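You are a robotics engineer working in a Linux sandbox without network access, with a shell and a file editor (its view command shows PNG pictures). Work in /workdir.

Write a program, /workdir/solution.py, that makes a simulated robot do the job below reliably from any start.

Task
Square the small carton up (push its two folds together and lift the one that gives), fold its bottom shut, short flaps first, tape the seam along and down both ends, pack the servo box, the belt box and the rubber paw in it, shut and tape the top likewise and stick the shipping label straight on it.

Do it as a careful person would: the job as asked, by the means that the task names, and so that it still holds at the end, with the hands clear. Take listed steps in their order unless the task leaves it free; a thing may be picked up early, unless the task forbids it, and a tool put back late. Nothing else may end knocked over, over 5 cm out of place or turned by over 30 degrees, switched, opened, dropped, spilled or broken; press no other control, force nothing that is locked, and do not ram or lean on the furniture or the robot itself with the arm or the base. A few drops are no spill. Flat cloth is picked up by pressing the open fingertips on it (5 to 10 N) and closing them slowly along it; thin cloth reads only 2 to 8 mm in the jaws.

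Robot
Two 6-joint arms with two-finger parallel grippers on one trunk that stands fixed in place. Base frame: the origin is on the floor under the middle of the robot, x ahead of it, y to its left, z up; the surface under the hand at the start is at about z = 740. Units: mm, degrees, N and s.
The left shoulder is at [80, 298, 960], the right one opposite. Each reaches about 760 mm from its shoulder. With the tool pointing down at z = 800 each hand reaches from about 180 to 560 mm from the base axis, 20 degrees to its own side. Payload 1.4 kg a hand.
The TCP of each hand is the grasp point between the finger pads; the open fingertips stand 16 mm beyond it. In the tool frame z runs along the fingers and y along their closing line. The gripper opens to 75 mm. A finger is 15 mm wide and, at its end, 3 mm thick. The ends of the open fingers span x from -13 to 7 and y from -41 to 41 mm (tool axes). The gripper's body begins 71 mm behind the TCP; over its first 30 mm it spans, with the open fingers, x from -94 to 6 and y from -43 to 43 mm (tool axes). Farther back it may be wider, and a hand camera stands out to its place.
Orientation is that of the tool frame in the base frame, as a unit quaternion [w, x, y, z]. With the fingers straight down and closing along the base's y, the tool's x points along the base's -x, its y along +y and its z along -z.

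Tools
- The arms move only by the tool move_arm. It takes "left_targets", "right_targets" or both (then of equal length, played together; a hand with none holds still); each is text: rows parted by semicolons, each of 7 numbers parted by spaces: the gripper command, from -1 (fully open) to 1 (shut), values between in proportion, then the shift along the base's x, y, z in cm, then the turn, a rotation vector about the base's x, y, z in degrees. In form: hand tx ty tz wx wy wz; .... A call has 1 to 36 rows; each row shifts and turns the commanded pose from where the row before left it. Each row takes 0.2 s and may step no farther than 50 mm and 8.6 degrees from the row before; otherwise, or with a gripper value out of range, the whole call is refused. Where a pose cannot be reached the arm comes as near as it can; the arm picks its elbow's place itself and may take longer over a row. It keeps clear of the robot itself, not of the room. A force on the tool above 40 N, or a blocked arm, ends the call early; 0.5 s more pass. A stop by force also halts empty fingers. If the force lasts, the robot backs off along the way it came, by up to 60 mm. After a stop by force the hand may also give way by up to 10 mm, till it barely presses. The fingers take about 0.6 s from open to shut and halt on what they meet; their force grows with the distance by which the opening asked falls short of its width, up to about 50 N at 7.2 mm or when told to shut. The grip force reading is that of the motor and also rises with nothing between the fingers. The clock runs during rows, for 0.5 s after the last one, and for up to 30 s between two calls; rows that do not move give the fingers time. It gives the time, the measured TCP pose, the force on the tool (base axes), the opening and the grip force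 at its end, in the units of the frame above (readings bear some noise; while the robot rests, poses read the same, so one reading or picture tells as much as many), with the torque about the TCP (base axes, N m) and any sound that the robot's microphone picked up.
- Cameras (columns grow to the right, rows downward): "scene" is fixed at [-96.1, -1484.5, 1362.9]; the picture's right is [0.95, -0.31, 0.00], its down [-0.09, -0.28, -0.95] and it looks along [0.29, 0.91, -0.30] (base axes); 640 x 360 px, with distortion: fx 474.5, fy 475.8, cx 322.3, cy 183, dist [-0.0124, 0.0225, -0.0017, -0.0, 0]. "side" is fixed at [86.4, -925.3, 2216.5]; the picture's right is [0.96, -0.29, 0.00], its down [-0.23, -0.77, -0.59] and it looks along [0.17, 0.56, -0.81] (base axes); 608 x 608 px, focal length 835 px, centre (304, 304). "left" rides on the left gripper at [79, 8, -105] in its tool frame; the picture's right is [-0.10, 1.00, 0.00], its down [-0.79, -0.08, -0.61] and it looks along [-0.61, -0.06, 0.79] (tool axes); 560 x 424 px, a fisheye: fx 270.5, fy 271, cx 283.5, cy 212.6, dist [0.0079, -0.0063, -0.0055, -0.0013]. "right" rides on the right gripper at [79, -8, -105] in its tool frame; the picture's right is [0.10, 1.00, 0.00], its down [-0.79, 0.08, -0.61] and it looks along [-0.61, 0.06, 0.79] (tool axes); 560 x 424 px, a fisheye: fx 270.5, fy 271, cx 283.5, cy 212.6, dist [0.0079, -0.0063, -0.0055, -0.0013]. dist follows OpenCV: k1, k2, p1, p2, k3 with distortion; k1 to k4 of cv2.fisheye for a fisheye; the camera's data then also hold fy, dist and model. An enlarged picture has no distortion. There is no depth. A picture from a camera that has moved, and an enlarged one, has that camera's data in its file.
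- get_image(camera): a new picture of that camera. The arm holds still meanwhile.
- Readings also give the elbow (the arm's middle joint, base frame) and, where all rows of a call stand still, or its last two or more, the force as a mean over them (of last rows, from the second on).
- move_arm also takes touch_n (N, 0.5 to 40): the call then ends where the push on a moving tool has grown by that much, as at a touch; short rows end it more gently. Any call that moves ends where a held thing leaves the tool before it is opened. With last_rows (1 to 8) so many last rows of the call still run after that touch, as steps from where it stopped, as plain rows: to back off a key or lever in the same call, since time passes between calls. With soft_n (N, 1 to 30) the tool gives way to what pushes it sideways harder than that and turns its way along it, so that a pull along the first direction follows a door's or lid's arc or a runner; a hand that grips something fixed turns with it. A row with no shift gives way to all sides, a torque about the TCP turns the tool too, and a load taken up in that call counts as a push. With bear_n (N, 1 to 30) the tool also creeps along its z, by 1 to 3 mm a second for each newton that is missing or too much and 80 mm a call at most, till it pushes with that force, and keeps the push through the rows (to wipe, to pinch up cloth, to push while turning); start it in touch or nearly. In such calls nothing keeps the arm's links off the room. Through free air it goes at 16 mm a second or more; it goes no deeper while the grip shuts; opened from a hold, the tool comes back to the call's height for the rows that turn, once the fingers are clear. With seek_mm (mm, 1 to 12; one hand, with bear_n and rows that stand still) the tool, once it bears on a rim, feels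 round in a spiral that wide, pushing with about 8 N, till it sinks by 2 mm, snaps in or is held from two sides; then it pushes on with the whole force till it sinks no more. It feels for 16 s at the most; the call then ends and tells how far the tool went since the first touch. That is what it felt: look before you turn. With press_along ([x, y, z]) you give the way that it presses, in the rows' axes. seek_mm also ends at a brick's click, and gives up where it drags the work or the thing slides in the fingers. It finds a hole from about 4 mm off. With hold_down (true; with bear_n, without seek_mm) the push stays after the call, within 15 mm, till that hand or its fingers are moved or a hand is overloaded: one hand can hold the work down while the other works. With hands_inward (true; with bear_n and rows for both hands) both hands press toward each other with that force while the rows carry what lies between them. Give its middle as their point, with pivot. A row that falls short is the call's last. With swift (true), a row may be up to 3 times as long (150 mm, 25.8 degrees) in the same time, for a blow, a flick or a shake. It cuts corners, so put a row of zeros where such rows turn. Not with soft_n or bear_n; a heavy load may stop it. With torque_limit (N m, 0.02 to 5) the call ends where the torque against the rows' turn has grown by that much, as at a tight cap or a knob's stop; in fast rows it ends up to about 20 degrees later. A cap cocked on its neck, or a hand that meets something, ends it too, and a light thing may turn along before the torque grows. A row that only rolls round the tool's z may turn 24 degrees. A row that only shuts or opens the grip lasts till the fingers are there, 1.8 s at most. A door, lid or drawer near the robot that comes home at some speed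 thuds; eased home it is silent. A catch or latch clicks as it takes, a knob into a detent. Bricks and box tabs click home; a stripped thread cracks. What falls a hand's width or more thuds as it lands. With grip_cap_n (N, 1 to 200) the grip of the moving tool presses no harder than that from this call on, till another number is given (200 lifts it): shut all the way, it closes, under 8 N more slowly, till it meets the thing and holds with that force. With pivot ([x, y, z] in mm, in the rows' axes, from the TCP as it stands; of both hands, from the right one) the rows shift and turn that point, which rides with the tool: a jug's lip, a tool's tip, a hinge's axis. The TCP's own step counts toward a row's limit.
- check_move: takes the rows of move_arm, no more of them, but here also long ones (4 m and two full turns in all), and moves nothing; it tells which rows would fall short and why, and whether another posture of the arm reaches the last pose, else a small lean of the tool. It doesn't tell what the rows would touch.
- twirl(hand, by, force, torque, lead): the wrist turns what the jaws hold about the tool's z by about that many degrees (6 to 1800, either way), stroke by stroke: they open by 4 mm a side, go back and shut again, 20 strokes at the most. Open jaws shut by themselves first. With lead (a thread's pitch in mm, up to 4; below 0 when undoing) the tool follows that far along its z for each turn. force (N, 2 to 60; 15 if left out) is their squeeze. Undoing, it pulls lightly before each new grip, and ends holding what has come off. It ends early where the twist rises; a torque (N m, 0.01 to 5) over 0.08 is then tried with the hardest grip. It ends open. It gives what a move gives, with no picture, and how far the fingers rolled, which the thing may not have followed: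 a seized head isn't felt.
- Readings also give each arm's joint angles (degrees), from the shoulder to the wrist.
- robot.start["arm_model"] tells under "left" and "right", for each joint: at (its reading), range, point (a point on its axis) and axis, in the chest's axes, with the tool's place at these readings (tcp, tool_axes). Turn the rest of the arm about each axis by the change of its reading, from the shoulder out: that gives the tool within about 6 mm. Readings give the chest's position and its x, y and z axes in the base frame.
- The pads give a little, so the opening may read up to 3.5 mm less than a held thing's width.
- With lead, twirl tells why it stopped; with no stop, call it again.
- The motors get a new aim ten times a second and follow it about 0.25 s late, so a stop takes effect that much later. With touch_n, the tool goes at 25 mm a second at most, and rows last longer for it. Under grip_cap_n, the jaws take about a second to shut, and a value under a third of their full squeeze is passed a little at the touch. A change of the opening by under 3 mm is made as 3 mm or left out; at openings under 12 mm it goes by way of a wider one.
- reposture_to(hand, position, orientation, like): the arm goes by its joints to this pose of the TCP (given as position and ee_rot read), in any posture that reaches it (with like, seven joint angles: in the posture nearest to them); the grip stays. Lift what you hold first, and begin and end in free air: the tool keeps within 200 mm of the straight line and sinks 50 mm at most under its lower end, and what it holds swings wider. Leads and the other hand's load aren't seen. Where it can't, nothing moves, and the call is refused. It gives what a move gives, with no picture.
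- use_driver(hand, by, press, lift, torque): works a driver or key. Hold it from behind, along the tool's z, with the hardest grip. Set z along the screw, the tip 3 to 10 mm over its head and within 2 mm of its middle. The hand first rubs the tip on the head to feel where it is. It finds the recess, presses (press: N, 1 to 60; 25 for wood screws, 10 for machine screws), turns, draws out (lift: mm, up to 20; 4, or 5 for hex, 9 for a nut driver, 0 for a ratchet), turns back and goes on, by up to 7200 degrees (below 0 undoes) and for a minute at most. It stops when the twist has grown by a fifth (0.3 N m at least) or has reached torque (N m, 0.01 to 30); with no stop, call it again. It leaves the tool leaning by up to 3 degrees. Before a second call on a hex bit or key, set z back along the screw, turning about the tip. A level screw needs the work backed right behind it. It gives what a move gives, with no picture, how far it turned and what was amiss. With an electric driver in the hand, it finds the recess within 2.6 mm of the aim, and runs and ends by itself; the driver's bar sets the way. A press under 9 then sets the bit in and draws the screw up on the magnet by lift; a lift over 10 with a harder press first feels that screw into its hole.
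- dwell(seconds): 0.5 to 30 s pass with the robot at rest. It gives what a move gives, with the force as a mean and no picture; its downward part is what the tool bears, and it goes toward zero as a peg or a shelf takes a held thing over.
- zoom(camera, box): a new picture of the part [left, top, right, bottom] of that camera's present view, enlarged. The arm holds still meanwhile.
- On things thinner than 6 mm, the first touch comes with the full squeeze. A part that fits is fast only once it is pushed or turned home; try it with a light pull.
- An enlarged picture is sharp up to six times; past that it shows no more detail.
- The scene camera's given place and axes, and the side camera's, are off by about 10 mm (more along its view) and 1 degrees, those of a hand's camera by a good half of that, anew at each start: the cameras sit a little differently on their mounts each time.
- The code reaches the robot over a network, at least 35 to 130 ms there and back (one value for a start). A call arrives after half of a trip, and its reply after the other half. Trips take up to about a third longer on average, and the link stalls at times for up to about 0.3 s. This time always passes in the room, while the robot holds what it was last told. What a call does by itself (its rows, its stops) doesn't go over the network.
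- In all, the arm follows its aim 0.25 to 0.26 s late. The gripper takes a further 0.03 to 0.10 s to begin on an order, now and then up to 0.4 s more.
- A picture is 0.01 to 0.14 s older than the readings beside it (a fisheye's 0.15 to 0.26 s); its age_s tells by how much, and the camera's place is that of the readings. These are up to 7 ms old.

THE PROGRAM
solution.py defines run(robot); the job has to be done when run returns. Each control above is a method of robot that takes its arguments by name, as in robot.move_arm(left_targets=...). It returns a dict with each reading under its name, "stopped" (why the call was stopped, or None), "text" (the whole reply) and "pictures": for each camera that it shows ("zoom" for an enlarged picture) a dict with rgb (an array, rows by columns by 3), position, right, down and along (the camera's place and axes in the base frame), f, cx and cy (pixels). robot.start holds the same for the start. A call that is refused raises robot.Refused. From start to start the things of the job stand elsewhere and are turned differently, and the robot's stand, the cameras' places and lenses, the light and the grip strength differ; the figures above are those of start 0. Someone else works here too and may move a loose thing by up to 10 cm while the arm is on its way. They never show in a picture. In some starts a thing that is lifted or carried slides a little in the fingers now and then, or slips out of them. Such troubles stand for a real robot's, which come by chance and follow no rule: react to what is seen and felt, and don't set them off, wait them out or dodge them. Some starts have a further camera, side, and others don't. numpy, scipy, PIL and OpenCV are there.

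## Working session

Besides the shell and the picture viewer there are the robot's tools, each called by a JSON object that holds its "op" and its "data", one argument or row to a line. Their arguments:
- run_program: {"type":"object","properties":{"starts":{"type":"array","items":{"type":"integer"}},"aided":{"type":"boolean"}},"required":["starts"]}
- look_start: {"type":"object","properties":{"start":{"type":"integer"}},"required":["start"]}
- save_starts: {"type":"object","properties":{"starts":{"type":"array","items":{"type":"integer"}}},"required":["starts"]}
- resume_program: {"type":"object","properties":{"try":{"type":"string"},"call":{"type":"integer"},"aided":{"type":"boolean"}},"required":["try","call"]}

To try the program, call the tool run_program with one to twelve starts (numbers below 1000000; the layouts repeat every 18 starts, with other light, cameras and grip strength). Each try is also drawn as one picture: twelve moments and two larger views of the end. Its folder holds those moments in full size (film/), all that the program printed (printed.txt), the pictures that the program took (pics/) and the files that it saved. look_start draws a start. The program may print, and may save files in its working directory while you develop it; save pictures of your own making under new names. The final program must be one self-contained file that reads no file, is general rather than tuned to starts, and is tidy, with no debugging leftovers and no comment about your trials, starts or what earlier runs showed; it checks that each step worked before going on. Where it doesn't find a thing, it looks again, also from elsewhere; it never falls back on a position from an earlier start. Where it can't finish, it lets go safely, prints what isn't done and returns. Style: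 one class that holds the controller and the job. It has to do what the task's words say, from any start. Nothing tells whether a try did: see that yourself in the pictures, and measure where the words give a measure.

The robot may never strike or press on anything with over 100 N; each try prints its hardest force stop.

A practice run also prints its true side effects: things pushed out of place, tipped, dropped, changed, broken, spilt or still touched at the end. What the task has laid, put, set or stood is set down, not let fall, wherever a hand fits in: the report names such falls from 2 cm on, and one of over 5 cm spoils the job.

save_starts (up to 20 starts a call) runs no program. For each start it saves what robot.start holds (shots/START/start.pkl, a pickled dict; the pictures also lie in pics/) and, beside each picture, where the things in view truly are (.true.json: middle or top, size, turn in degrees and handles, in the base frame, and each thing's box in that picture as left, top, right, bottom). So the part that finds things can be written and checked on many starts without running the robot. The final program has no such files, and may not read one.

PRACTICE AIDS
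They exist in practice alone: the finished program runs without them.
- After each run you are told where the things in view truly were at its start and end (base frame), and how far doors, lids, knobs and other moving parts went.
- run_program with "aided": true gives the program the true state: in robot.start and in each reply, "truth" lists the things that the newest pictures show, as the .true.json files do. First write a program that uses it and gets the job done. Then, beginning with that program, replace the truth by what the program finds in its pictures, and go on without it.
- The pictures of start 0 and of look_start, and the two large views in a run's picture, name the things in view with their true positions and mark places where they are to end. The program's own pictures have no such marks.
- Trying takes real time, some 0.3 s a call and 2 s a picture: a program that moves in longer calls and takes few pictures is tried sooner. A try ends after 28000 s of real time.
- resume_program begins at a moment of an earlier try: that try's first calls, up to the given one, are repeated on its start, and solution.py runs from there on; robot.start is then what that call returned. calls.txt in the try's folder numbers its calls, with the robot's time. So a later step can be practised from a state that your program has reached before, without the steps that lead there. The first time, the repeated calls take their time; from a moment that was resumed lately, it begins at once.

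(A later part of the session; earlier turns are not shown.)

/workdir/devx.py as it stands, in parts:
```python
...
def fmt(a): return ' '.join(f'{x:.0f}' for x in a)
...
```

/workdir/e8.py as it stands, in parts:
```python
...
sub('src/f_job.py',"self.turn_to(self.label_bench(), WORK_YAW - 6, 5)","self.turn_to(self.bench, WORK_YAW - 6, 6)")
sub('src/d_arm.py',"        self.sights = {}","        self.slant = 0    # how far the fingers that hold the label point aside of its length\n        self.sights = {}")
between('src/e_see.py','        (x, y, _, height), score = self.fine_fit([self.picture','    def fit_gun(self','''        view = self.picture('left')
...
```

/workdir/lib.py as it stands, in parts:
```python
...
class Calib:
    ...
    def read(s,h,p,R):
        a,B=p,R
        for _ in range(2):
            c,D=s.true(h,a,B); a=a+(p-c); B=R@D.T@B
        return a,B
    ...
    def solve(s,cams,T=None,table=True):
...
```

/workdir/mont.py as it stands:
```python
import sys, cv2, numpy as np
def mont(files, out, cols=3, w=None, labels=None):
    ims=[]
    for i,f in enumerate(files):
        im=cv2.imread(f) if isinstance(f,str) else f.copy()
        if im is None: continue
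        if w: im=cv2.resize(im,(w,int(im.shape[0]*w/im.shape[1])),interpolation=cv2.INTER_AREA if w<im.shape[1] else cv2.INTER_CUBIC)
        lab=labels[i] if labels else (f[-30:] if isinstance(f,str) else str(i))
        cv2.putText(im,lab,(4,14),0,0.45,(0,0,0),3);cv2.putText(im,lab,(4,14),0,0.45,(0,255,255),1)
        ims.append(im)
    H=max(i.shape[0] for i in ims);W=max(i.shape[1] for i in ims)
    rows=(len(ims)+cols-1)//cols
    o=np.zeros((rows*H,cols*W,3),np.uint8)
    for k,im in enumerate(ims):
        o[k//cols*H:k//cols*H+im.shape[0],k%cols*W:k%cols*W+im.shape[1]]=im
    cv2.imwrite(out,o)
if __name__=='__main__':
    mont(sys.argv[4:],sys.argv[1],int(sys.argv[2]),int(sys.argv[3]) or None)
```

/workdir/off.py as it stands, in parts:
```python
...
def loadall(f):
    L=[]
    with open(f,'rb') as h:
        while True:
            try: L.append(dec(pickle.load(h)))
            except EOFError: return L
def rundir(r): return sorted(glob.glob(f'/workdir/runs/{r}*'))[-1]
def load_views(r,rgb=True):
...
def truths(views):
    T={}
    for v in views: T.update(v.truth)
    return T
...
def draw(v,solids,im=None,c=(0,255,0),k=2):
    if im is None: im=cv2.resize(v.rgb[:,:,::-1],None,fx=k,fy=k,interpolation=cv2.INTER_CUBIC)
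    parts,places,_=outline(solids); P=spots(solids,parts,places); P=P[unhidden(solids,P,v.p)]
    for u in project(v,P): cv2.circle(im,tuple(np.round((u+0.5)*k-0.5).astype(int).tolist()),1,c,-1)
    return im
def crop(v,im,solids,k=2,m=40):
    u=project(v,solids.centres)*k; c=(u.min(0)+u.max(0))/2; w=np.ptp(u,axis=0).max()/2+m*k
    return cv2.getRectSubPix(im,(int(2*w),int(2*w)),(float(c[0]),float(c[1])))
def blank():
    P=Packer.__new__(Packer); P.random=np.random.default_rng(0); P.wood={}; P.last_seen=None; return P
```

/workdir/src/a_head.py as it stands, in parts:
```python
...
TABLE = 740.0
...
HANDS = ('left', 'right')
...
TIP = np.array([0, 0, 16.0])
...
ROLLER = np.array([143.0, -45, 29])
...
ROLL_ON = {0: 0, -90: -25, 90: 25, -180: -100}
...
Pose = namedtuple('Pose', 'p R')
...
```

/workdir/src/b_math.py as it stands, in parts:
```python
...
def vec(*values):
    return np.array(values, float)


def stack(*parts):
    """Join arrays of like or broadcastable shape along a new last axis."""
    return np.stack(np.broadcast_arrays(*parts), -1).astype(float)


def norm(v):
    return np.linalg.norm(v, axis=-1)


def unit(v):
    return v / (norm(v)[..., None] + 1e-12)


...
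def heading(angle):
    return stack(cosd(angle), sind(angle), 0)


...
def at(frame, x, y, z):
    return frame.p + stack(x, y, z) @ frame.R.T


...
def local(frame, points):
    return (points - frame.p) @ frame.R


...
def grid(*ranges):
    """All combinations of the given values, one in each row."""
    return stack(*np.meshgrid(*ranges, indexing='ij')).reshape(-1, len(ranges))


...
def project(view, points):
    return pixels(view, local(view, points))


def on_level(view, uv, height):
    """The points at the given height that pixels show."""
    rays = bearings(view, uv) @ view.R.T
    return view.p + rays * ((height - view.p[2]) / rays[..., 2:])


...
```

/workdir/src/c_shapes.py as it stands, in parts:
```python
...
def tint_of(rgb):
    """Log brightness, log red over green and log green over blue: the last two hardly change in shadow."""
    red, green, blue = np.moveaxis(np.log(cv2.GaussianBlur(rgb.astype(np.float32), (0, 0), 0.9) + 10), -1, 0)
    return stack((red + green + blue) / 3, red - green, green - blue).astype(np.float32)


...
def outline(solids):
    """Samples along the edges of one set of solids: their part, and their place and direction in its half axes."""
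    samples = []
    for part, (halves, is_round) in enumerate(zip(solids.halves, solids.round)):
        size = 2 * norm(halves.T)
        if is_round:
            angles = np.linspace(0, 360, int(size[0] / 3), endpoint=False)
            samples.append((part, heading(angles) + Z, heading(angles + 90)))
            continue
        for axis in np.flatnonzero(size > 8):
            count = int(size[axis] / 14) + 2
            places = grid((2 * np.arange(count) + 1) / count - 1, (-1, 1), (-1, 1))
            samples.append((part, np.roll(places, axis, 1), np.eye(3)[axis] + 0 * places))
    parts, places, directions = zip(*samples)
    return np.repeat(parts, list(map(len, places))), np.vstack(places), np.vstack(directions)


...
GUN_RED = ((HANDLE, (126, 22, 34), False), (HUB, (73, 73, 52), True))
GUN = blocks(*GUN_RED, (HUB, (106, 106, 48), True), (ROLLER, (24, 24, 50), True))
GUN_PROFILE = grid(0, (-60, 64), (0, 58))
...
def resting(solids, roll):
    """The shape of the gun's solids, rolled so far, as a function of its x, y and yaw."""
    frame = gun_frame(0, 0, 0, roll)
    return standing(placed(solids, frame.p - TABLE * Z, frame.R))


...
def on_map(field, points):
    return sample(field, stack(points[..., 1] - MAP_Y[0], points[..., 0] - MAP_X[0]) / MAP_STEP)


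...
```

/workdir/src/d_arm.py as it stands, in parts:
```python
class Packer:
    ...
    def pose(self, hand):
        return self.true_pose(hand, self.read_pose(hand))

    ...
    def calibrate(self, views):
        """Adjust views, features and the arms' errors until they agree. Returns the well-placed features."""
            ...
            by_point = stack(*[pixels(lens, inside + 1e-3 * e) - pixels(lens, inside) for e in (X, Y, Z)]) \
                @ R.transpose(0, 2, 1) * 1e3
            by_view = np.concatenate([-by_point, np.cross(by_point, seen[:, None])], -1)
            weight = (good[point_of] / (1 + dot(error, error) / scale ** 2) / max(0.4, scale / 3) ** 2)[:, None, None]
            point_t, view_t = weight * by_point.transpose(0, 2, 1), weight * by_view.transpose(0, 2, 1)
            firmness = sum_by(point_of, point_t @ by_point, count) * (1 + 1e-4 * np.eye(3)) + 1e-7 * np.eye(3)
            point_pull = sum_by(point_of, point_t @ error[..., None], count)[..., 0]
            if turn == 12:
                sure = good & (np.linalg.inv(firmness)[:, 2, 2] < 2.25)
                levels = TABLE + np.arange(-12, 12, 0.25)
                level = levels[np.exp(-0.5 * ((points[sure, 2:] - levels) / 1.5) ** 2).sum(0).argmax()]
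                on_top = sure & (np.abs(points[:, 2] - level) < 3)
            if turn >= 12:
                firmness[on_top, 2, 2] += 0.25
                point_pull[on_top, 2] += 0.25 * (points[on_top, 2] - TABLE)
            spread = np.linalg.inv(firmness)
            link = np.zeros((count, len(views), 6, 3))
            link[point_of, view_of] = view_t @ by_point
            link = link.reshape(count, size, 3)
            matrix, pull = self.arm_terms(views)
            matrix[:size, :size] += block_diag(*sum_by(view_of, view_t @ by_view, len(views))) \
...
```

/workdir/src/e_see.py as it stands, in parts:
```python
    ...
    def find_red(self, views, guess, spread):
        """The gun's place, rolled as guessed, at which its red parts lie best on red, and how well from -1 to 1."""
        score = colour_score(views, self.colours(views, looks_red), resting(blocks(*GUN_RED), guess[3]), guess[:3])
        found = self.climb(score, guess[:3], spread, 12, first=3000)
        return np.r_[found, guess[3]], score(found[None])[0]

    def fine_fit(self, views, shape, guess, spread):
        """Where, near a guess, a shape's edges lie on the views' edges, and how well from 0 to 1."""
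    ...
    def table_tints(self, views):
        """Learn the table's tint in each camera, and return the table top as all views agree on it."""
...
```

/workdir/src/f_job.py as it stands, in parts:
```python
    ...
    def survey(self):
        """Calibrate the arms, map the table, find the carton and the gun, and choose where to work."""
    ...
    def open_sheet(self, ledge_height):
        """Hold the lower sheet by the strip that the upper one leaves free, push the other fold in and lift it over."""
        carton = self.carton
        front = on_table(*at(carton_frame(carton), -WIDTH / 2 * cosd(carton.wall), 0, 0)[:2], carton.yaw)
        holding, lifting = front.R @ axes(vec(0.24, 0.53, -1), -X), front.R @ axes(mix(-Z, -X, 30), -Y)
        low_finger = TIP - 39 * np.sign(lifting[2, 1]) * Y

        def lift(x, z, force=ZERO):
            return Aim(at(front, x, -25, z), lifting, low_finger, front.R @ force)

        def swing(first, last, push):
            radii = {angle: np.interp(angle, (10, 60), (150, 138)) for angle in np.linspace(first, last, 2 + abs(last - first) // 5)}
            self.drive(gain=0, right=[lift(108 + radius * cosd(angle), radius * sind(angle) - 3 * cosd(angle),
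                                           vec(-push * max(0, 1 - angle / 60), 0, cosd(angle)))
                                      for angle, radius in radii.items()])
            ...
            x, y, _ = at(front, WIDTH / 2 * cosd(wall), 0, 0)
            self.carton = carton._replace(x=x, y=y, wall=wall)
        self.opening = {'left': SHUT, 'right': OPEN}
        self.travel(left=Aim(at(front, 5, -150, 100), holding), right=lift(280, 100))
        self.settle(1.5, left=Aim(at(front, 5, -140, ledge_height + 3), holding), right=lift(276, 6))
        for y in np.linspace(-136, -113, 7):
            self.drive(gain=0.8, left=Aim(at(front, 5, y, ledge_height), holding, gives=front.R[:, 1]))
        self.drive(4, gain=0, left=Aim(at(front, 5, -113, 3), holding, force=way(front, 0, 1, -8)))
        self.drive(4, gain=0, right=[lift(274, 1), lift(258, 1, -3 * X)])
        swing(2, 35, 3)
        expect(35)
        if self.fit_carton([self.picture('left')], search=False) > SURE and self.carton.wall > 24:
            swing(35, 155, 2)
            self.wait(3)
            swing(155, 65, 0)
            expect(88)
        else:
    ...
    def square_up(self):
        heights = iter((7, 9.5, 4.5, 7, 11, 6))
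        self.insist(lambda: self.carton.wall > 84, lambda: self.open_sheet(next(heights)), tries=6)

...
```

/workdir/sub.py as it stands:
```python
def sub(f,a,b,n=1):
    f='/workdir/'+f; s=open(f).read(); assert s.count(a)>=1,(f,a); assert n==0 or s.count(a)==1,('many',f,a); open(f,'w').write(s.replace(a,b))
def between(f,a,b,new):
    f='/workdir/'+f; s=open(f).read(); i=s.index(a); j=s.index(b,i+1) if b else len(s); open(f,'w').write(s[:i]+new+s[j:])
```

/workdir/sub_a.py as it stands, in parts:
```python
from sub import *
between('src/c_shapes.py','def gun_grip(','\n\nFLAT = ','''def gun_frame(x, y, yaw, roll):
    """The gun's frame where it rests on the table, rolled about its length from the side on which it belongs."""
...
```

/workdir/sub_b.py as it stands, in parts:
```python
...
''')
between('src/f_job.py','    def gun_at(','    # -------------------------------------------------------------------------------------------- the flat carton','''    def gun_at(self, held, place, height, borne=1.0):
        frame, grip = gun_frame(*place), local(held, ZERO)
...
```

View /workdir/v/a.png

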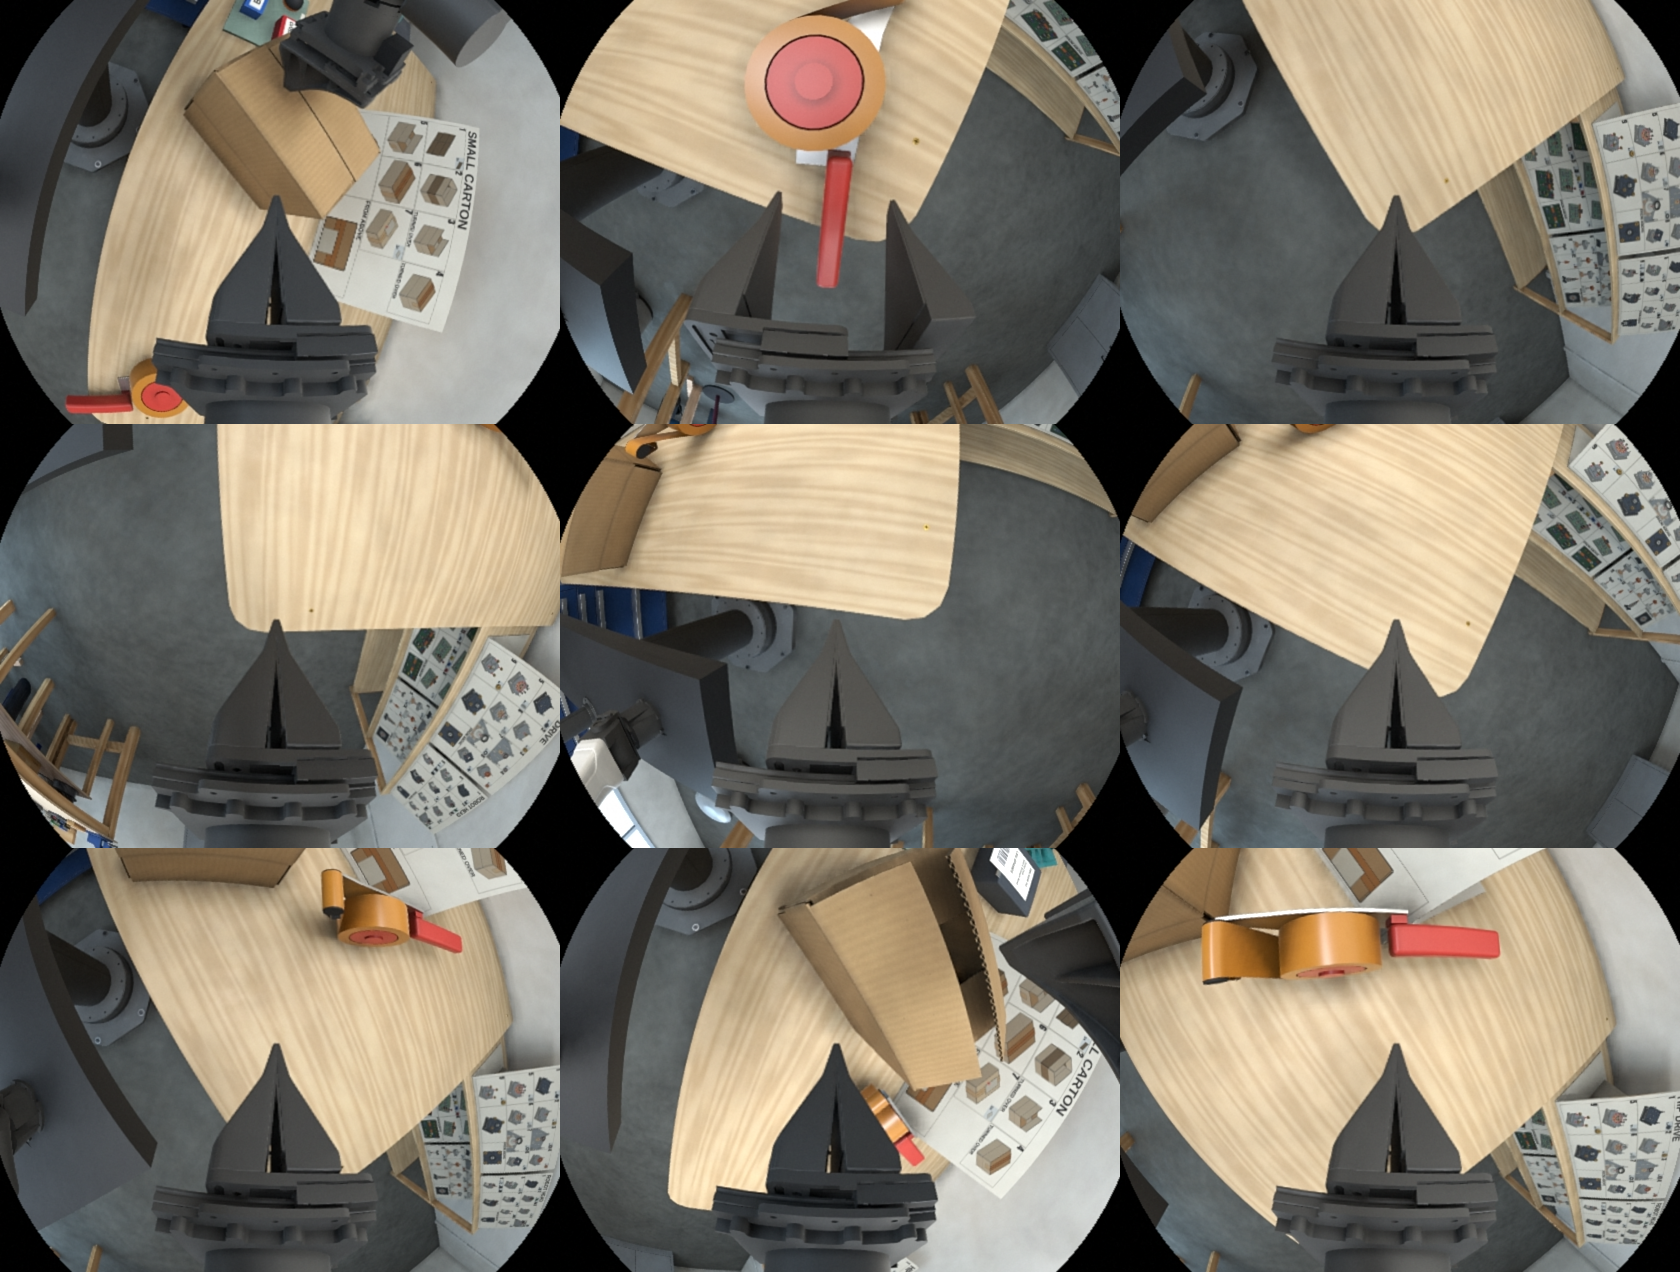

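```bash
cd /workdir && cat t21.py | cut -c1-220; sed -n '/^def feature_tracks/,/^def sum_by/p' src/b_math.py
```

```text
exec(open('/workdir/off.py').read())
import resource
def rss(t): print(t,'peak MB',resource.getrusage(resource.RUSAGE_SELF).ru_maxrss//1024,'cpu',round(time.process_time(),1),flush=True)
r=sys.argv[1]; calls=loadall(rundir(r)+'/calls.pk'); pics=PICS(rundir(r))
class Replay:
    class Refused(Exception): pass
    def __init__(s): s.start=pickle.load(open(f'/workdir/shots/{sys.argv[2]}/start.pkl','rb')); s.i=0; s.k=0
    def __getattr__(s,name):
        def call(**k):
            c=calls[s.i]; s.i+=1; assert c['name']==name,(c['name'],name); R=dict(c['reply'])
            if name=='get_image':
                f=rundir(r)+'/pics/'+pics[s.k]; s.k+=1; J=json.load(open(f[:-3]+'json')); J={a:np.array(b) if isinstance(b,list) else b for a,b in J.items()}; J['rgb']=cv2.imread(f)[:,:,::-1].copy(); R['pictures']={k['ca
            return R
        return call
class M(Packer): pass
for n in ('calibrate','take_stock','see_gun','fit_carton','search_carton','table_tints','find_red'):
    def w(n):
        def f(s,*a,**k):
            o=getattr(Packer,n)(s,*a,**k); rss(n); return o
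        return f
    setattr(M,n,w(n))
rss('start'); P=M(Replay()); P.survey(); print(P.carton)
def feature_tracks(views):
    """Lists of (view number, pixel) that show one and the same feature."""
    sift = cv2.SIFT_create(2000, contrastThreshold=0.012)
    found = []
    for view in views:
        keys, looks = sift.detectAndCompute(cv2.cvtColor(view.rgb, cv2.COLOR_RGB2GRAY), view.clear)
        uv = np.array([key.pt for key in keys]) - 0.25
        found.append((uv, np.sqrt(looks / looks.sum(1, keepdims=True)), bearings(view, uv)))
    parent = {}

    def root(item):
        while parent.setdefault(item, item) != item:
            item = parent[item]
        return item

    for i, (_, looks_i, rays_i) in enumerate(found):
        for j, (_, looks_j, rays_j) in enumerate(found[:i]):
            likeness = looks_i @ looks_j.T
            planes = np.cross(unit(views[i].p - views[j].p), rays_i @ views[i].R.T)
            likeness[np.abs(planes @ views[j].R @ rays_j.T) > 0.15] = 0
            a, b = np.arange(len(likeness)), likeness.argmax(1)
            best, mutual = likeness[a, b], likeness.argmax(0)[b] == a
            likeness[a, b] = 0
            keep = mutual & (1 - best < 0.6 * (1 - likeness.max(1)))
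            a, b = a[keep], b[keep]
            if len(a) < 12:
                continue
            agree = cv2.findEssentialMat(rays_i[a, :2] / rays_i[a, 2:], rays_j[b, :2] / rays_j[b, 2:], np.eye(3),
                                         cv2.RANSAC, 0.999, 1 / views[i].focal[0])[1]
            if agree is not None and agree.sum() >= 12:
                for m, n in zip(a[agree.ravel() > 0], b[agree.ravel() > 0]):
                    parent[root((i, m))] = root((j, n))
    tracks = {}
    for item in list(parent):
        tracks.setdefault(root(item), []).append(item)
    return [[(i, found[i][0][k]) for i, k in track] for track in tracks.values()
            if len({i for i, _ in track}) == len(track)]


def sum_by(index, values, count):
```

```bash
cd /workdir && cat > t22.py <<'E'
"""height histograms of the survey's points (after calibration), split by tint"""
exec(open('off.py').read())
for r in sys.argv[1:]:
    S=loadall(rundir(r)+'/survey.pk')[0]; P=S['points']; P=P[np.abs(P[:,2]-TABLE)<20]
    h=np.histogram(P[:,2]-TABLE,np.arange(-15,16,2))[0]
    print(r,len(P),' '.join(f'{x:4d}' for x in h))
E
echo "                  -14  -12  -10   -8   -6   -4   -2    0    2    4    6    8   10   12   14"; python3 t22.py $(ls runs | grep -E "^07[23]|^068")
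```

```text
                  -14  -12  -10   -8   -6   -4   -2    0    2    4    6    8   10   12   14
068_start19 315    5    6   14   19   26   24   30   52   17   25   22   22   18    9    9
068_start20 317    6    4   11   12   19   30   35   55   26   17   14   21   34   10    9
068_start21 309    6    8    7   19   19   32   22   53   25   19   28   31   17    6    3
068_start22 331    3    5    6   13   14   19   36   53   29   28   13   27   29   20   14
068_start24 261    2    2    4    5   12   16   27   38   24   22   19   16   21   21   14
068_start25 268    2    3    6    6   18   30   23   45   18   16   18   28   16   14    8
068_start26 341    1    5   10   22   28   37   30   62   28   21   18   11   23   17    9
068_start27 320    1    3    4   12   19   30   39   62   23   10   21   24   33   19    6
068_start28 329    3    2    9   14   25   42   33   55   32   25   12   11   33    9    7
068_start29 347    3    5   10   20   21   31   39   60   24   16   24   22   27   20   12
068_start30 287    5    8    7   17   20   22   34   52   22   22   15   25   10    5    7
068_start31 290    3    5    5    5    7   16   33   65   28   23   12   34   21   17    7
072_start18 216    1    5    1    5   15   24   22   31   19   14   16   16   15   14    8
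072_start20 295    1    6    2    6   13   12   29   57   31   24   16   21   18   24   17
072_start22 335    2    5    6    8   14   24   41   61   34   25   23   17   29   18    8
072_start23 236    7    4    6    7   15   15   23   42   23   15   13   16   22   12    6
072_start25 268    2    4    6   10   20   21   28   53   20   17   11   23   22   12    6
072_start28 320    4    8   10    9   19   26   30   41   32   24   18   20   31   19    6
072_start29 378    7    4   15   21   17   31   38   61   37   19   34   18   26   18   18
072_start31 320    1    2    7    5   11   18   45   52   25   33   25   31   37   17    3
072_start32 304    1    4    2   13   26   24   35   61   22   16   25   39   14   11    1
072_start33 334    5    4   11    9   17   29   39   66   33   21   17   19   25   19    6
072_start34 398    4    2    9    9   15   29   45  103   34   29   20   24   17   25   13
072_start35 243    1    6    6    7   10   27   33   48   17   21    9    8   23   10    6
073_start23 243   17   19   17   35   27   11   14   20   31    8    4    3    4    2    3
073_start25 298    3    2    6    7   11   19   43   57   24   25   15   14   31   16   10
073_start32 248    6    7    8    9   24   27   23   34   20   13   24   20   18    5    2
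073_start33 382    2    4    8   10   17   30   40   81   28   24   31   12   26   34   19
```

```bash
cd /workdir && cat > t22.py <<'E'
exec(open('off.py').read())
for r in sys.argv[1:]:
    S=loadall(rundir(r)+'/survey.pk')[0]; P=S['points']; P=P[np.abs(P[:,2]-TABLE)<25]
    V=load_views(r,rgb=False)[:18]
    for v in V: v.rgb=cv2.imread(v.file)[:,:,::-1].copy(); v.clear=cv2.imdecode(v.clear,0); v.tint=tint_of(v.rgb)
    B=blank(); T=B.table_tints(V)
    bare=(norm(T[...,1:])<0.06).astype(np.float32); bare=cv2.erode(bare,np.ones((3,3)))
    w=on_map(bare,P)>0.5; z=P[:,2]-TABLE
    L=np.arange(-15,15,0.25); k=lambda z,s=1.5: np.exp(-0.5*((z[:,None]-L)/s)**2).sum(0)
    A=np.c_[np.ones(w.sum()),(P[w,:2]-(430,-70))/100]; c=np.r_[np.median(z[w]),0,0]
    for _ in range(20): e=z[w]-A@c; W=1/(1+(e/3)**2); c=np.linalg.solve(A.T*W@A+np.diag([0,1,1]),A.T*W@z[w])
    M=[l.split() for l in open(rundir(r)+'/moves.txt') if 'open_sheet' in l or 'drag_sheet' in l]
    press=[int(m[7]) for m in M if m[1]=='open_sheet' and m[3]=='l' and m.count('|')==1 and int(m[22])>5][:1]
    drag=[(int(m[7]),int(m[30])) for m in M if m[1]=='drag_sheet' and int(m[7])<760][:1]
    print(r,len(P),w.sum(),'wood mode',L[k(z[w],2.5).argmax()],'median %.1f'%np.median(z[w]),'plane',c,'mad %.1f'%np.median(np.abs(e)),'templ',L[(k(z,2)+0.5*k(z-9,2)).argmax()],'press',press,drag)
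E
python3 t22.py $(ls runs | grep -E "^07[23]|^068") 2>&1 | cut -c1-160
```

```text
068_start19 321 175 wood mode -1.75 median -2.3 plane [-3.2 -2.   0.2] mad 2.6 templ -0.75 press [740] [(748, 749)]
068_start20 325 193 wood mode -0.5 median -0.6 plane [-0.6 -0.9  0.1] mad 2.6 templ -0.25 press [] [(752, 752)]
068_start21 319 165 wood mode -1.25 median -2.3 plane [-2.  -1.9  0.5] mad 2.0 templ -0.75 press [742] [(749, 750)]
068_start22 337 202 wood mode -0.25 median -0.2 plane [-0.5 -0.9 -0.3] mad 2.4 templ 0.0 press [] [(751, 753)]
068_start24 268 143 wood mode -0.5 median -0.4 plane [-0.8 -1.3  0.5] mad 2.6 templ 0.25 press [745] [(751, 753)]
068_start25 273 140 wood mode -1.5 median -1.3 plane [ 0.2 -1.5 -0.5] mad 2.4 templ -0.75 press [743] [(751, 750)]
068_start26 347 219 wood mode -0.75 median -1.6 plane [-0.9 -1.9  0.1] mad 2.5 templ -0.25 press [743] [(750, 751)]
068_start27 328 189 wood mode -1.0 median -1.1 plane [-0.7 -1.2  0. ] mad 1.9 templ -0.5 press [743] [(751, 753)]
068_start28 340 232 wood mode -1.0 median -1.1 plane [-1.7 -0.9  0.3] mad 2.7 templ -0.25 press [742] [(752, 752)]
068_start29 357 187 wood mode -1.5 median -1.6 plane [-1.8 -1.5 -0.1] mad 1.5 templ -0.75 press [745] [(752, 752)]
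068_start30 298 176 wood mode -0.75 median -1.3 plane [-1.1 -1.   0.1] mad 3.0 templ -0.75 press [744] [(750, 752)]
068_start31 296 170 wood mode -0.25 median -0.2 plane [-0.6 -0.6  0.3] mad 1.6 templ 0.0 press [743] [(750, 753)]
072_start18 222 126 wood mode -1.75 median -1.0 plane [-1.  -1.2 -0.2] mad 2.7 templ -0.75 press [743] [(750, 753)]
072_start20 307 178 wood mode 0.0 median 0.0 plane [ 0.3 -0.9 -0. ] mad 2.3 templ 0.25 press [743] [(753, 752)]
072_start22 347 204 wood mode -0.5 median -0.6 plane [-0.3 -1.2 -0.1] mad 2.1 templ 0.0 press [745] [(752, 752)]
072_start23 244 124 wood mode -0.5 median -1.2 plane [-1.7 -1.8 -0. ] mad 2.5 templ 0.25 press [743] [(751, 750)]
072_start25 274 138 wood mode -0.75 median -1.1 plane [-0.3 -1.4  0.1] mad 2.2 templ -0.25 press [744] [(751, 750)]
072_start28 330 196 wood mode -0.75 median -1.1 plane [-1.5 -0.8  0.4] mad 3.1 templ 0.0 press [743] [(752, 753)]
072_start29 391 214 wood mode -1.0 median -1.5 plane [-1.8 -1.5  0.2] mad 1.8 templ -0.25 press [744] [(752, 753)]
072_start31 326 182 wood mode -0.5 median -0.2 plane [-0.5 -0.8  0.1] mad 2.2 templ -0.5 press [742] [(749, 751)]
072_start32 309 176 wood mode -0.5 median -0.8 plane [-1.2 -1.8  0.2] mad 1.6 templ -0.75 press [744] [(750, 751)]
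072_start33 342 207 wood mode -0.25 median -0.5 plane [-0.6 -1.4  0. ] mad 2.2 templ 0.0 press [744] [(750, 753)]
072_start34 411 261 wood mode -0.25 median -0.3 plane [-0.2 -0.1 -0.2] mad 1.8 templ -0.25 press [745] [(754, 755)]
072_start35 251 143 wood mode -1.0 median -1.2 plane [-0.9 -0.8 -0.1] mad 2.2 templ -0.5 press [744] [(752, 753)]
073_start23 289 103 wood mode -8.5 median -10.4 plane [-10.2  -1.7   0.1] mad 2.6 templ -8.0 press [743] [(744, 747)]
073_start25 305 170 wood mode -0.75 median -0.5 plane [-0.  -1.   0.1] mad 2.5 templ -0.25 press [745] [(752, 751)]
073_start32 255 143 wood mode -2.5 median -3.0 plane [-2.7 -2.  -0.3] mad 2.7 templ -1.5 press [742] [(748, 750)]
073_start33 395 242 wood mode -0.5 median -0.4 plane [-0.5 -1.   0.2] mad 1.9 templ -0.25 press [744] [(750, 753)]
```

```bash
cd /workdir && cat > t23.py <<'E'
"""re-calibrate offline, and tell the believed heights at known contacts"""
exec(open('off.py').read())
def one(r):
    d=rundir(r); raw=loadall(d+'/views.pk')[:18]; C={c['n']:c for c in loadall(d+'/calls.pk')}
    V=load_views(r,rgb=False)[:18]; B=blank(); B.errors={h:np.zeros(12) for h in HANDS}; B.mount=loadall(d+'/state_1.pk')[0]['mount']
    for v,o in zip(V,raw):
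        v.rgb=cv2.imread(v.file)[:,:,::-1].copy(); v.clear=cv2.imdecode(v.clear,0); v.tint=tint_of(v.rgb); v.p,v.R=o['view']['p'],o['view']['R']
    P=B.calibrate(V); new=B.errors; old=loadall(d+'/survey.pk')[0]['errors']
    M=[l.split() for l in open(d+'/moves.txt') if 'drag_sheet' in l]; n=[int(m[0]) for m in M if int(m[7])<760][:1]
    out=[]
    for e in (old,new):
        B.errors=e
        if n: B.reading=C[n[0]]['reply']; out+=[at(B.pose(h),*TIP)[2]-TABLE for h in HANDS]
    print(r,np.array(out),new['left'][:6]-old['left'][:6],new['right'][:6]-old['right'][:6],flush=True); return out
R=np.array([o for o in map(one,sys.argv[1:]) if o]); print(R.mean(0),R.std(0))
E
python3 - <<'E'
from sub import *
sub('src/d_arm.py','''                sure = good & (np.linalg.inv(firmness)[:, 2, 2] < 2.25)
                levels = TABLE + np.arange(-12, 12, 0.25)
                level = levels[np.exp(-0.5 * ((points[sure, 2:] - levels) / 1.5) ** 2).sum(0).argmax()]
                on_top = sure & (np.abs(points[:, 2] - level) < 3)
''','''                bare = cv2.erode(np.float32(norm(self.table_tints(views)[..., 1:]) < 0.06), np.ones((3, 3)))
                sure = good & (np.linalg.inv(firmness)[:, 2, 2] < 6) & (on_map(bare, points) > 0.5)
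                sure &= np.abs(points[:, 2] - TABLE) < 25
                on_top = sure & (np.abs(points[:, 2] - np.median(points[sure, 2])) < 6)
''')
E
(python3 t23.py 073_start23 073_start32 068_start19 068_start21 072_start34 072_start20 072_start18 > /tmp/a.txt 2>&1 &); python3 t23.py 072_start23 072_start32 068_start24 072_start28 072_start29 072_start31 072_start35 2>&1 | cut -c1-170; sleep 5; cat /tmp/a.txt | cut -c1-170
```

```text
072_start23 [10.8 10.4 11.9 11.4] [ 0.  -0.1 -0.   0.   0.   0. ] [ 0.  -0.2 -0.   0.1  0.  -0. ]
072_start32 [ 9.5 11.  10.5 11.8] [ 0.  -0.1 -0.   0.   0.   0. ] [ 0.  -0.1  0.   0.   0.  -0. ]
068_start24 [11.1 13.3 10.9 13.2] [ 0.   0.  -0.  -0.1 -0.   0. ] [-0. -0.  0. -0.  0. -0.]
072_start28 [11.7 13.1 12.7 13.8] [ 0.  -0.1 -0.   0.1  0.   0. ] [ 0.  -0.1 -0.   0.1  0.   0. ]
072_start29 [12.  12.6 13.3 13.7] [ 0.  -0.2 -0.   0.   0.   0. ] [-0.  -0.1 -0.1  0.1  0.  -0. ]
072_start31 [ 9.2 10.9  9.4 11.3] [ 0.  -0.   0.  -0.1 -0.  -0. ] [-0. -0. -0.  0.  0.  0.]
072_start35 [12.4 13.1 13.6 14. ] [ 0.  -0.1 -0.   0.1  0.   0. ] [ 0.  -0.1 -0.   0.1  0.   0. ]
[11.  12.1 11.8 12.7] [1.1 1.1 1.4 1.1]
073_start23 [ 3.5  6.8 12.8 13.9] [ 0.2 -1.1 -0.4  1.3 -0.   0.2] [ 0.1 -1.1 -0.2  1.1 -0.  -0. ]
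073_start32 [ 8.1 10.4 10.8 12.1] [ 0.1 -0.3 -0.1  0.3  0.   0. ] [ 0.  -0.3 -0.   0.2 -0.   0. ]
068_start19 [ 8.   9.5 10.9 11.5] [ 0.  -0.3 -0.1  0.3  0.   0. ] [ 0.  -0.3 -0.1  0.2  0.   0. ]
068_start21 [ 9.1  9.9 10.7 11.7] [ 0.  -0.2 -0.   0.   0.   0. ] [ 0.  -0.3 -0.   0.2  0.1  0. ]
072_start34 [14.5 15.3 14.9 15.4] [-0.  -0.  -0.   0.1  0.  -0. ] [-0.  0. -0.  0. -0. -0.]
072_start20 [12.5 11.7 12.4 11.6] [-0.   0.   0.  -0.1  0.   0. ] [-0.   0.   0.  -0.1  0.  -0. ]
```

```bash
cd /workdir && python3 - <<'E'
from sub import *
sub('src/f_job.py',"right=[lift(274, 1), lift(258, 1, -3 * X)])","right=[lift(274, low), lift(258, low, -3 * X)])")
sub('src/f_job.py',"        low_finger = TIP - 39 * np.sign(lifting[2, 1]) * Y\n","        low_finger, low = TIP - 39 * np.sign(lifting[2, 1]) * Y, min(ledge_height - 6, 1)\n")
sub('src/f_job.py',"heights = iter((7, 9.5, 4.5, 7, 11, 6))","heights = iter((7, 9.5, 4.5, 7, 2, 11))")
E
for s in 32 33 25; do echo == $s; sed -n '/== drop/,$p' runs/073_start$s/notes.txt | grep -v "^  \|Traceback\|no longer\|landed wall" | cut -c1-130 | awk '!seen[substr($0,5)]++' | head -26; done
```

```text
== 32
== drop 0 0.4958525715050255 268
271   gun True 353 -561 25 0 ([371.0, -564.0, 769.0], 24.0, 0)
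dropped at 534 -443 1052 of 22 max 614 -187 1162
LANDED [503.0, -550.0, 767.0] 124.0 176 [727.0, 808.0]
296   gun False 503 -550 124 -180 ([503.0, -550.0, 767.0], 124.0, 176)
298   gun True 504 -575 127 -180 ([503.0, -550.0, 767.0], 124.0, 176)
334   gun True 504 -575 128 -180 ([503.0, -550.0, 767.0], 124.0, 176)
346   gun True 504 -574 127 -180 ([503.0, -550.0, 767.0], 124.0, 176)
358   gun True 504 -574 128 -180 ([503.0, -550.0, 767.0], 124.0, 176)
382   gun True 503 -575 128 -180 ([503.0, -550.0, 767.0], 124.0, 176)
406   gun True 505 -575 127 -180 ([503.0, -550.0, 767.0], 124.0, 176)
416   TROUBLE 10 tries did not do it ['drops', 'park_gun', 'move_gun']
end call 418 t 896.3 cpu 88
== 33
== drop 0 0.3196164520813004 272
275   gun True 342 -599 25 0 ([343.0, -598.0, 769.0], 25.0, 0)
dropped at 486 -471 922 of 22 max 616 -184 1148
LANDED [592.0, -495.0, 769.0] 119.0 0 [740.0, 798.0]
301   gun True 592 -491 120 0 ([592.0, -495.0, 769.0], 119.0, 0)
301 drag
305   TROUBLE a move ended early: stopped in row 36 (right hand): the arm was blocked (hand on something outside); the commanded p
310   gun True 529 -476 121 0 ([529.0, -479.0, 769.0], 121.0, 0)
313   gun True 530 -477 122 0 ([529.0, -479.0, 769.0], 121.0, 0)
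320 lay 340 -600 25 0
325   gun True 353 -600 28 0 ([353.0, -600.0, 769.0], 27.0, 0)
329   carton 0.31 guess 426 -77 -30 87 98 102 50 49 fit 425 -77 -30 86 97 101 49 50 true 430 -77 -31 87 99 99 49 50 z 864 3.2s
== drop 1 0.49013580396795475 329
332   gun True 353 -601 27 0 ([353.0, -600.0, 769.0], 27.0, 0)
dropped at 416 -156 1129 of 44 max 492 40 1247
LANDED [456.0, -503.0, 767.0] -132.0 176 [727.0, 808.0]
362   gun False 456 -503 -132 -180 ([456.0, -503.0, 767.0], -132.0, 176)
365   gun True 452 -523 -128 -180 ([456.0, -503.0, 767.0], -132.0, 176)
413   gun True 445 -517 -132 -180 ([456.0, -503.0, 767.0], -132.0, 176)
422   TROUBLE a move ended early: stopped in row 1 (right hand): the force on the tool passed its limit at 40 N (the readings are 
433   gun False 477 -512 -140 -180 ([477.0, -512.0, 767.0], -140.0, 176)
435   gun True 470 -532 -135 -180 ([477.0, -512.0, 767.0], -140.0, 176)
447   gun True 470 -531 -135 -180 ([477.0, -512.0, 767.0], -140.0, 176)
471   gun True 470 -532 -134 -180 ([477.0, -512.0, 767.0], -140.0, 176)
483   gun True 469 -532 -135 -180 ([477.0, -512.0, 767.0], -140.0, 176)
493   TROUBLE 10 tries did not do it ['drops', 'park_gun', 'move_gun']
== 25
== drop 0 0.25018056823583756 293
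296   gun True 427 -558 34 0 ([417.0, -565.0, 769.0], 33.0, 0)
dropped at 449 -418 940 of 23 max 607 -199 1171
LANDED [539.0, -364.0, 769.0] 70.0 0 [740.0, 798.0]
321   gun True 543 -353 72 0 ([539.0, -364.0, 769.0], 70.0, 0)
324   gun True 544 -356 72 0 ([539.0, -364.0, 769.0], 70.0, 0)
333 lay 420 -560 35 0
338   gun True 420 -560 35 0 ([412.0, -568.0, 769.0], 33.0, 0)
342   carton 0.33 guess 426 -76 -32 87 97 101 51 51 fit 424 -79 -32 88 98 101 52 48 true 430 -85 -33 87 99 99 50 50 z 864 2.9s
== drop 1 0.3588038193200121 342
346   gun True 423 -561 35 0 ([412.0, -568.0, 769.0], 33.0, 0)
dropped at 430 -115 1155 of 43 max 496 36 1227
367   TROUBLE the right camera finds no place to look from ['see_gun', 'look', 'face']
end call 369 t 811.6 cpu 73
```

```bash
cd /workdir && cat > t24.py <<'E'
"""gun overlay: RUN:N:x,y,yaw,roll ..."""
exec(open('off.py').read())
ims=[]
for a in sys.argv[1:]:
    r,n,g=a.split(':'); g=vec(*map(float,g.split(','))); V=[v for v in load_views(r,rgb=False) if v.n==int(n)]; v=V[0]
    v.rgb=cv2.imread(v.file)[:,:,::-1].copy(); S=resting(GUN,g[3])(g[:3])
    ims.append(cv2.resize(crop(v,draw(v,S,k=3),S,k=3,m=50),(500,500)))
while len(ims)%3: ims.append(0*ims[0])
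cv2.imwrite('v/a.png',np.vstack([np.hstack(ims[i:i+3]) for i in range(0,len(ims),3)])); print('ok')
E
python3 - <<'E'
exec(open('off.py').read())
print([v.n for v in load_views('073_start32',rgb=False) if 280<v.n<305],[v.n for v in load_views('073_start33',rgb=False) if 345<v.n<370])
E
rm v/a.png; python3 t24.py 073_start32:271:353,-561,25,0 073_start32:292:504,-575,127,-180 073_start32:294:504,-575,127,-180 073_start32:296:504,-575,127,-180 073_start33:358:452,-523,-128,-180 072_start29:329:609,-334,151,-90 2>&1 | tail -2
```

```text
[282, 284, 286, 288, 290, 292, 294, 298, 302, 304] [349, 351, 353, 355, 357, 359, 361, 365, 369]
                                                                                                                  ~^^^
IndexError: list index out of range
```

```bash
cd /workdir && python3 t24.py 073_start32:271:353,-561,25,0 073_start32:290:504,-575,127,-180 073_start32:292:504,-575,127,-180 073_start32:298:504,-575,127,-180 073_start33:359:452,-523,-128,-180 072_start29:329:609,-334,151,-90 2>&1 | tail -2
```

```text
ok
```

View /workdir/v/a.png

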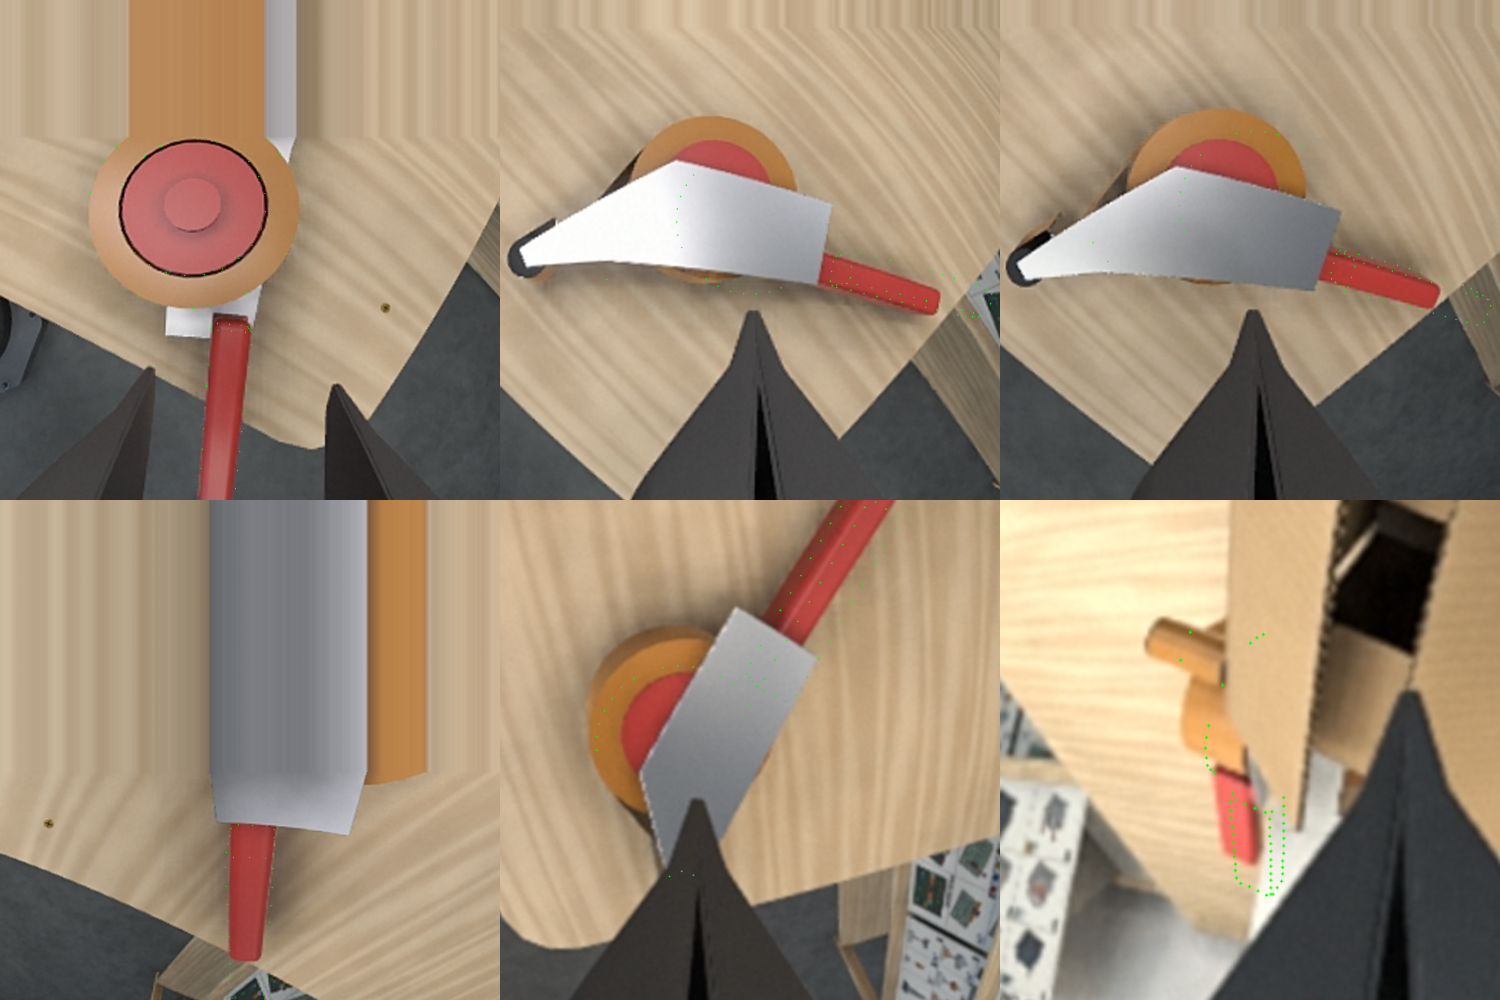

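```bash
cd /workdir && python3 - <<'E'
exec(open('off.py').read())
v=[v for v in load_views('073_start32',rgb=False) if v.n==290][0]; v.rgb=cv2.imread(v.file)[:,:,::-1].copy()
S=resting(GUN,-180)(vec(504,-575,127)); u=project(v,S.centres)*3; c=(u.min(0)+u.max(0))/2; w=np.ptp(u,axis=0).max()/2+150
def px(x,y): return (c-w+vec(x-500,y)*2*w/500+0.5)/3-0.5
pts={'rear top':(832,205),'rear bottom':(818,284),'apex':(677,160),'nose1':(519,250),'nose2':(525,266),'knee':(610,261),'hub top':(714,140),'rollR':(797,190),'rollL':(631,178),'roll top':(712,115)}
H={k:on_level(v,px(*p),TABLE+(55 if 'roll' not in k and 'hub' not in k else 51)) for k,p in pts.items()}
a,b=on_level(v,px(940,301),TABLE+32),on_level(v,px(821,268),TABLE+42)
e=unit((b-a)*(X+Y)); F=Pose(a,stack(e,-np.cross(Z,e),-Z))
for k,p in H.items(): print(k,local(F,p)[:2]+(-153,-15))
print(local(F,b)[:2]+(-153,-15))
E
```

```text
rear top [-44.1  25.2]
rear bottom [-42.3 -27.9]
apex [57.1 32. ]
nose1 [141.1 -36.1]
nose2 [135.6 -45.1]
knee [ 85.1 -36. ]
hub top [37.  51.7]
rollR [-20.6  30.5]
rollL [82.4 17. ]
roll top [41.3 69.2]
[-47.5 -15. ]
```

```bash
cd /workdir && python3 - <<'E'
from sub import *
sub('src/c_shapes.py','''            angles = np.linspace(0, 360, int(size[0] / 3), endpoint=False)
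            samples.append((part, heading(angles) + Z, heading(angles + 90)))''','''            angles, ends = grid(np.linspace(0, 360, int(size[0] / 3), endpoint=False), (-1, 1)).T
            samples.append((part, heading(angles) + ends[:, None] * Z, heading(angles + 90)))''')
sub('src/c_shapes.py','(ROLLER, (24, 24, 50), True))','(ROLLER, (24, 24, 50), True), ((7, -4.5, 1.5), (100, 53, 3), False))')
E
cat > t25.py <<'E'
exec(open('off.py').read())
for a in sys.argv[1:]:
    r,ns=a.split(':'); ns=list(map(int,ns.split(','))); B=blank(); B.wood=loadall(rundir(r)+'/state_1.pk')[0]['wood']
    V=[v for v in load_views(r,rgb=False) if v.n in ns]
    for v in V: v.rgb=cv2.imread(v.file)[:,:,::-1].copy(); v.clear=cv2.imdecode(v.clear,0); v.tint=tint_of(v.rgb)
    t=truths(V)['red tape gun']; print(a,t['centre'],t['yaw'],t['tilt'])
    for roll in ROLL_ON:
        t0=time.process_time()
        rough,red=B.find_red(V,vec(*t['centre'][:2],t['yaw']+40,roll)+(20,-20,0,0),[60,60,120])
        f,s=B.fine_fit(V,resting(GUN,roll),rough[:3],[12,12,5])
        print('   ',roll,fmt(rough[:3]),'red %.2f'%red,fmt(f),'edge %.2f'%s,'%.1fs'%(time.process_time()-t0))
E
python3 t25.py 073_start32:290,292 073_start32:294 073_start33:357,359 073_start33:361 072_start29:330,334 072_start29:330 072_start22:790,794 073_start25:317,319 073_start25:321 2>&1 | cut -c1-120
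```

```text
073_start32:290,292 [503.0, -550.0, 767.0] 124.0 176
    0 488 -638 346 red 0.10 490 -635 356 edge 0.10 0.3s
    -90 351 -665 45 red 0.00 388 -663 33 edge 0.11 0.1s
    90 627 -385 165 red 0.00 622 -438 176 edge 0.06 0.1s
    -180 492 -625 -4 red 0.10 495 -615 -2 edge 0.08 0.1s
073_start32:294 [503.0, -550.0, 767.0] 124.0 176
    0 461 -576 489 red 0.09 488 -559 470 edge 0.14 0.2s
    -90 477 -614 -22 red 0.10 521 -675 -28 edge 0.06 0.1s
    90 755 -512 287 red 0.00 755 -512 287 edge 0.00 0.0s
    -180 688 -514 133 red 0.00 650 -545 142 edge 0.07 0.1s
073_start33:357,359 [456.0, -503.0, 767.0] -132.0 176
    0 576 -362 49 red 0.27 586 -355 47 edge 0.19 0.3s
    -90 335 -737 -305 red 0.00 429 -773 -310 edge 0.13 0.1s
    90 510 -397 -103 red 0.10 518 -386 -103 edge 0.11 0.1s
    -180 462 -506 -128 red 0.04 454 -500 -130 edge 0.32 0.1s
073_start33:361 [456.0, -503.0, 767.0] -132.0 176
    0 249 -613 19 red 0.00 250 -618 10 edge 0.28 0.1s
    -90 658 -410 -66 red 0.00 656 -447 -65 edge 0.09 0.0s
    90 567 -431 -165 red 0.20 551 -418 -166 edge 0.14 0.1s
    -180 240 -592 26 red 0.00 301 -604 27 edge 0.19 0.0s
072_start29:330,334 [609.0, -334.0, 801.0] 151.0 90
    0 630 -381 153 red 0.08 628 -345 152 edge 0.18 0.3s
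    -90 689 -409 -36 red 0.07 691 -382 -17 edge 0.19 0.1s
    90 662 -385 156 red 0.22 636 -365 152 edge 0.24 0.1s
    -180 692 -378 155 red 0.09 649 -360 154 edge 0.21 0.1s
Traceback (most recent call last):
  File "/workdir/t25.py", line 6, in <module>
    t=truths(V)['red tape gun']; print(a,t['centre'],t['yaw'],t['tilt'])
      ~~~~~~~~~^^^^^^^^^^^^^^^^
KeyError: 'red tape gun'
```

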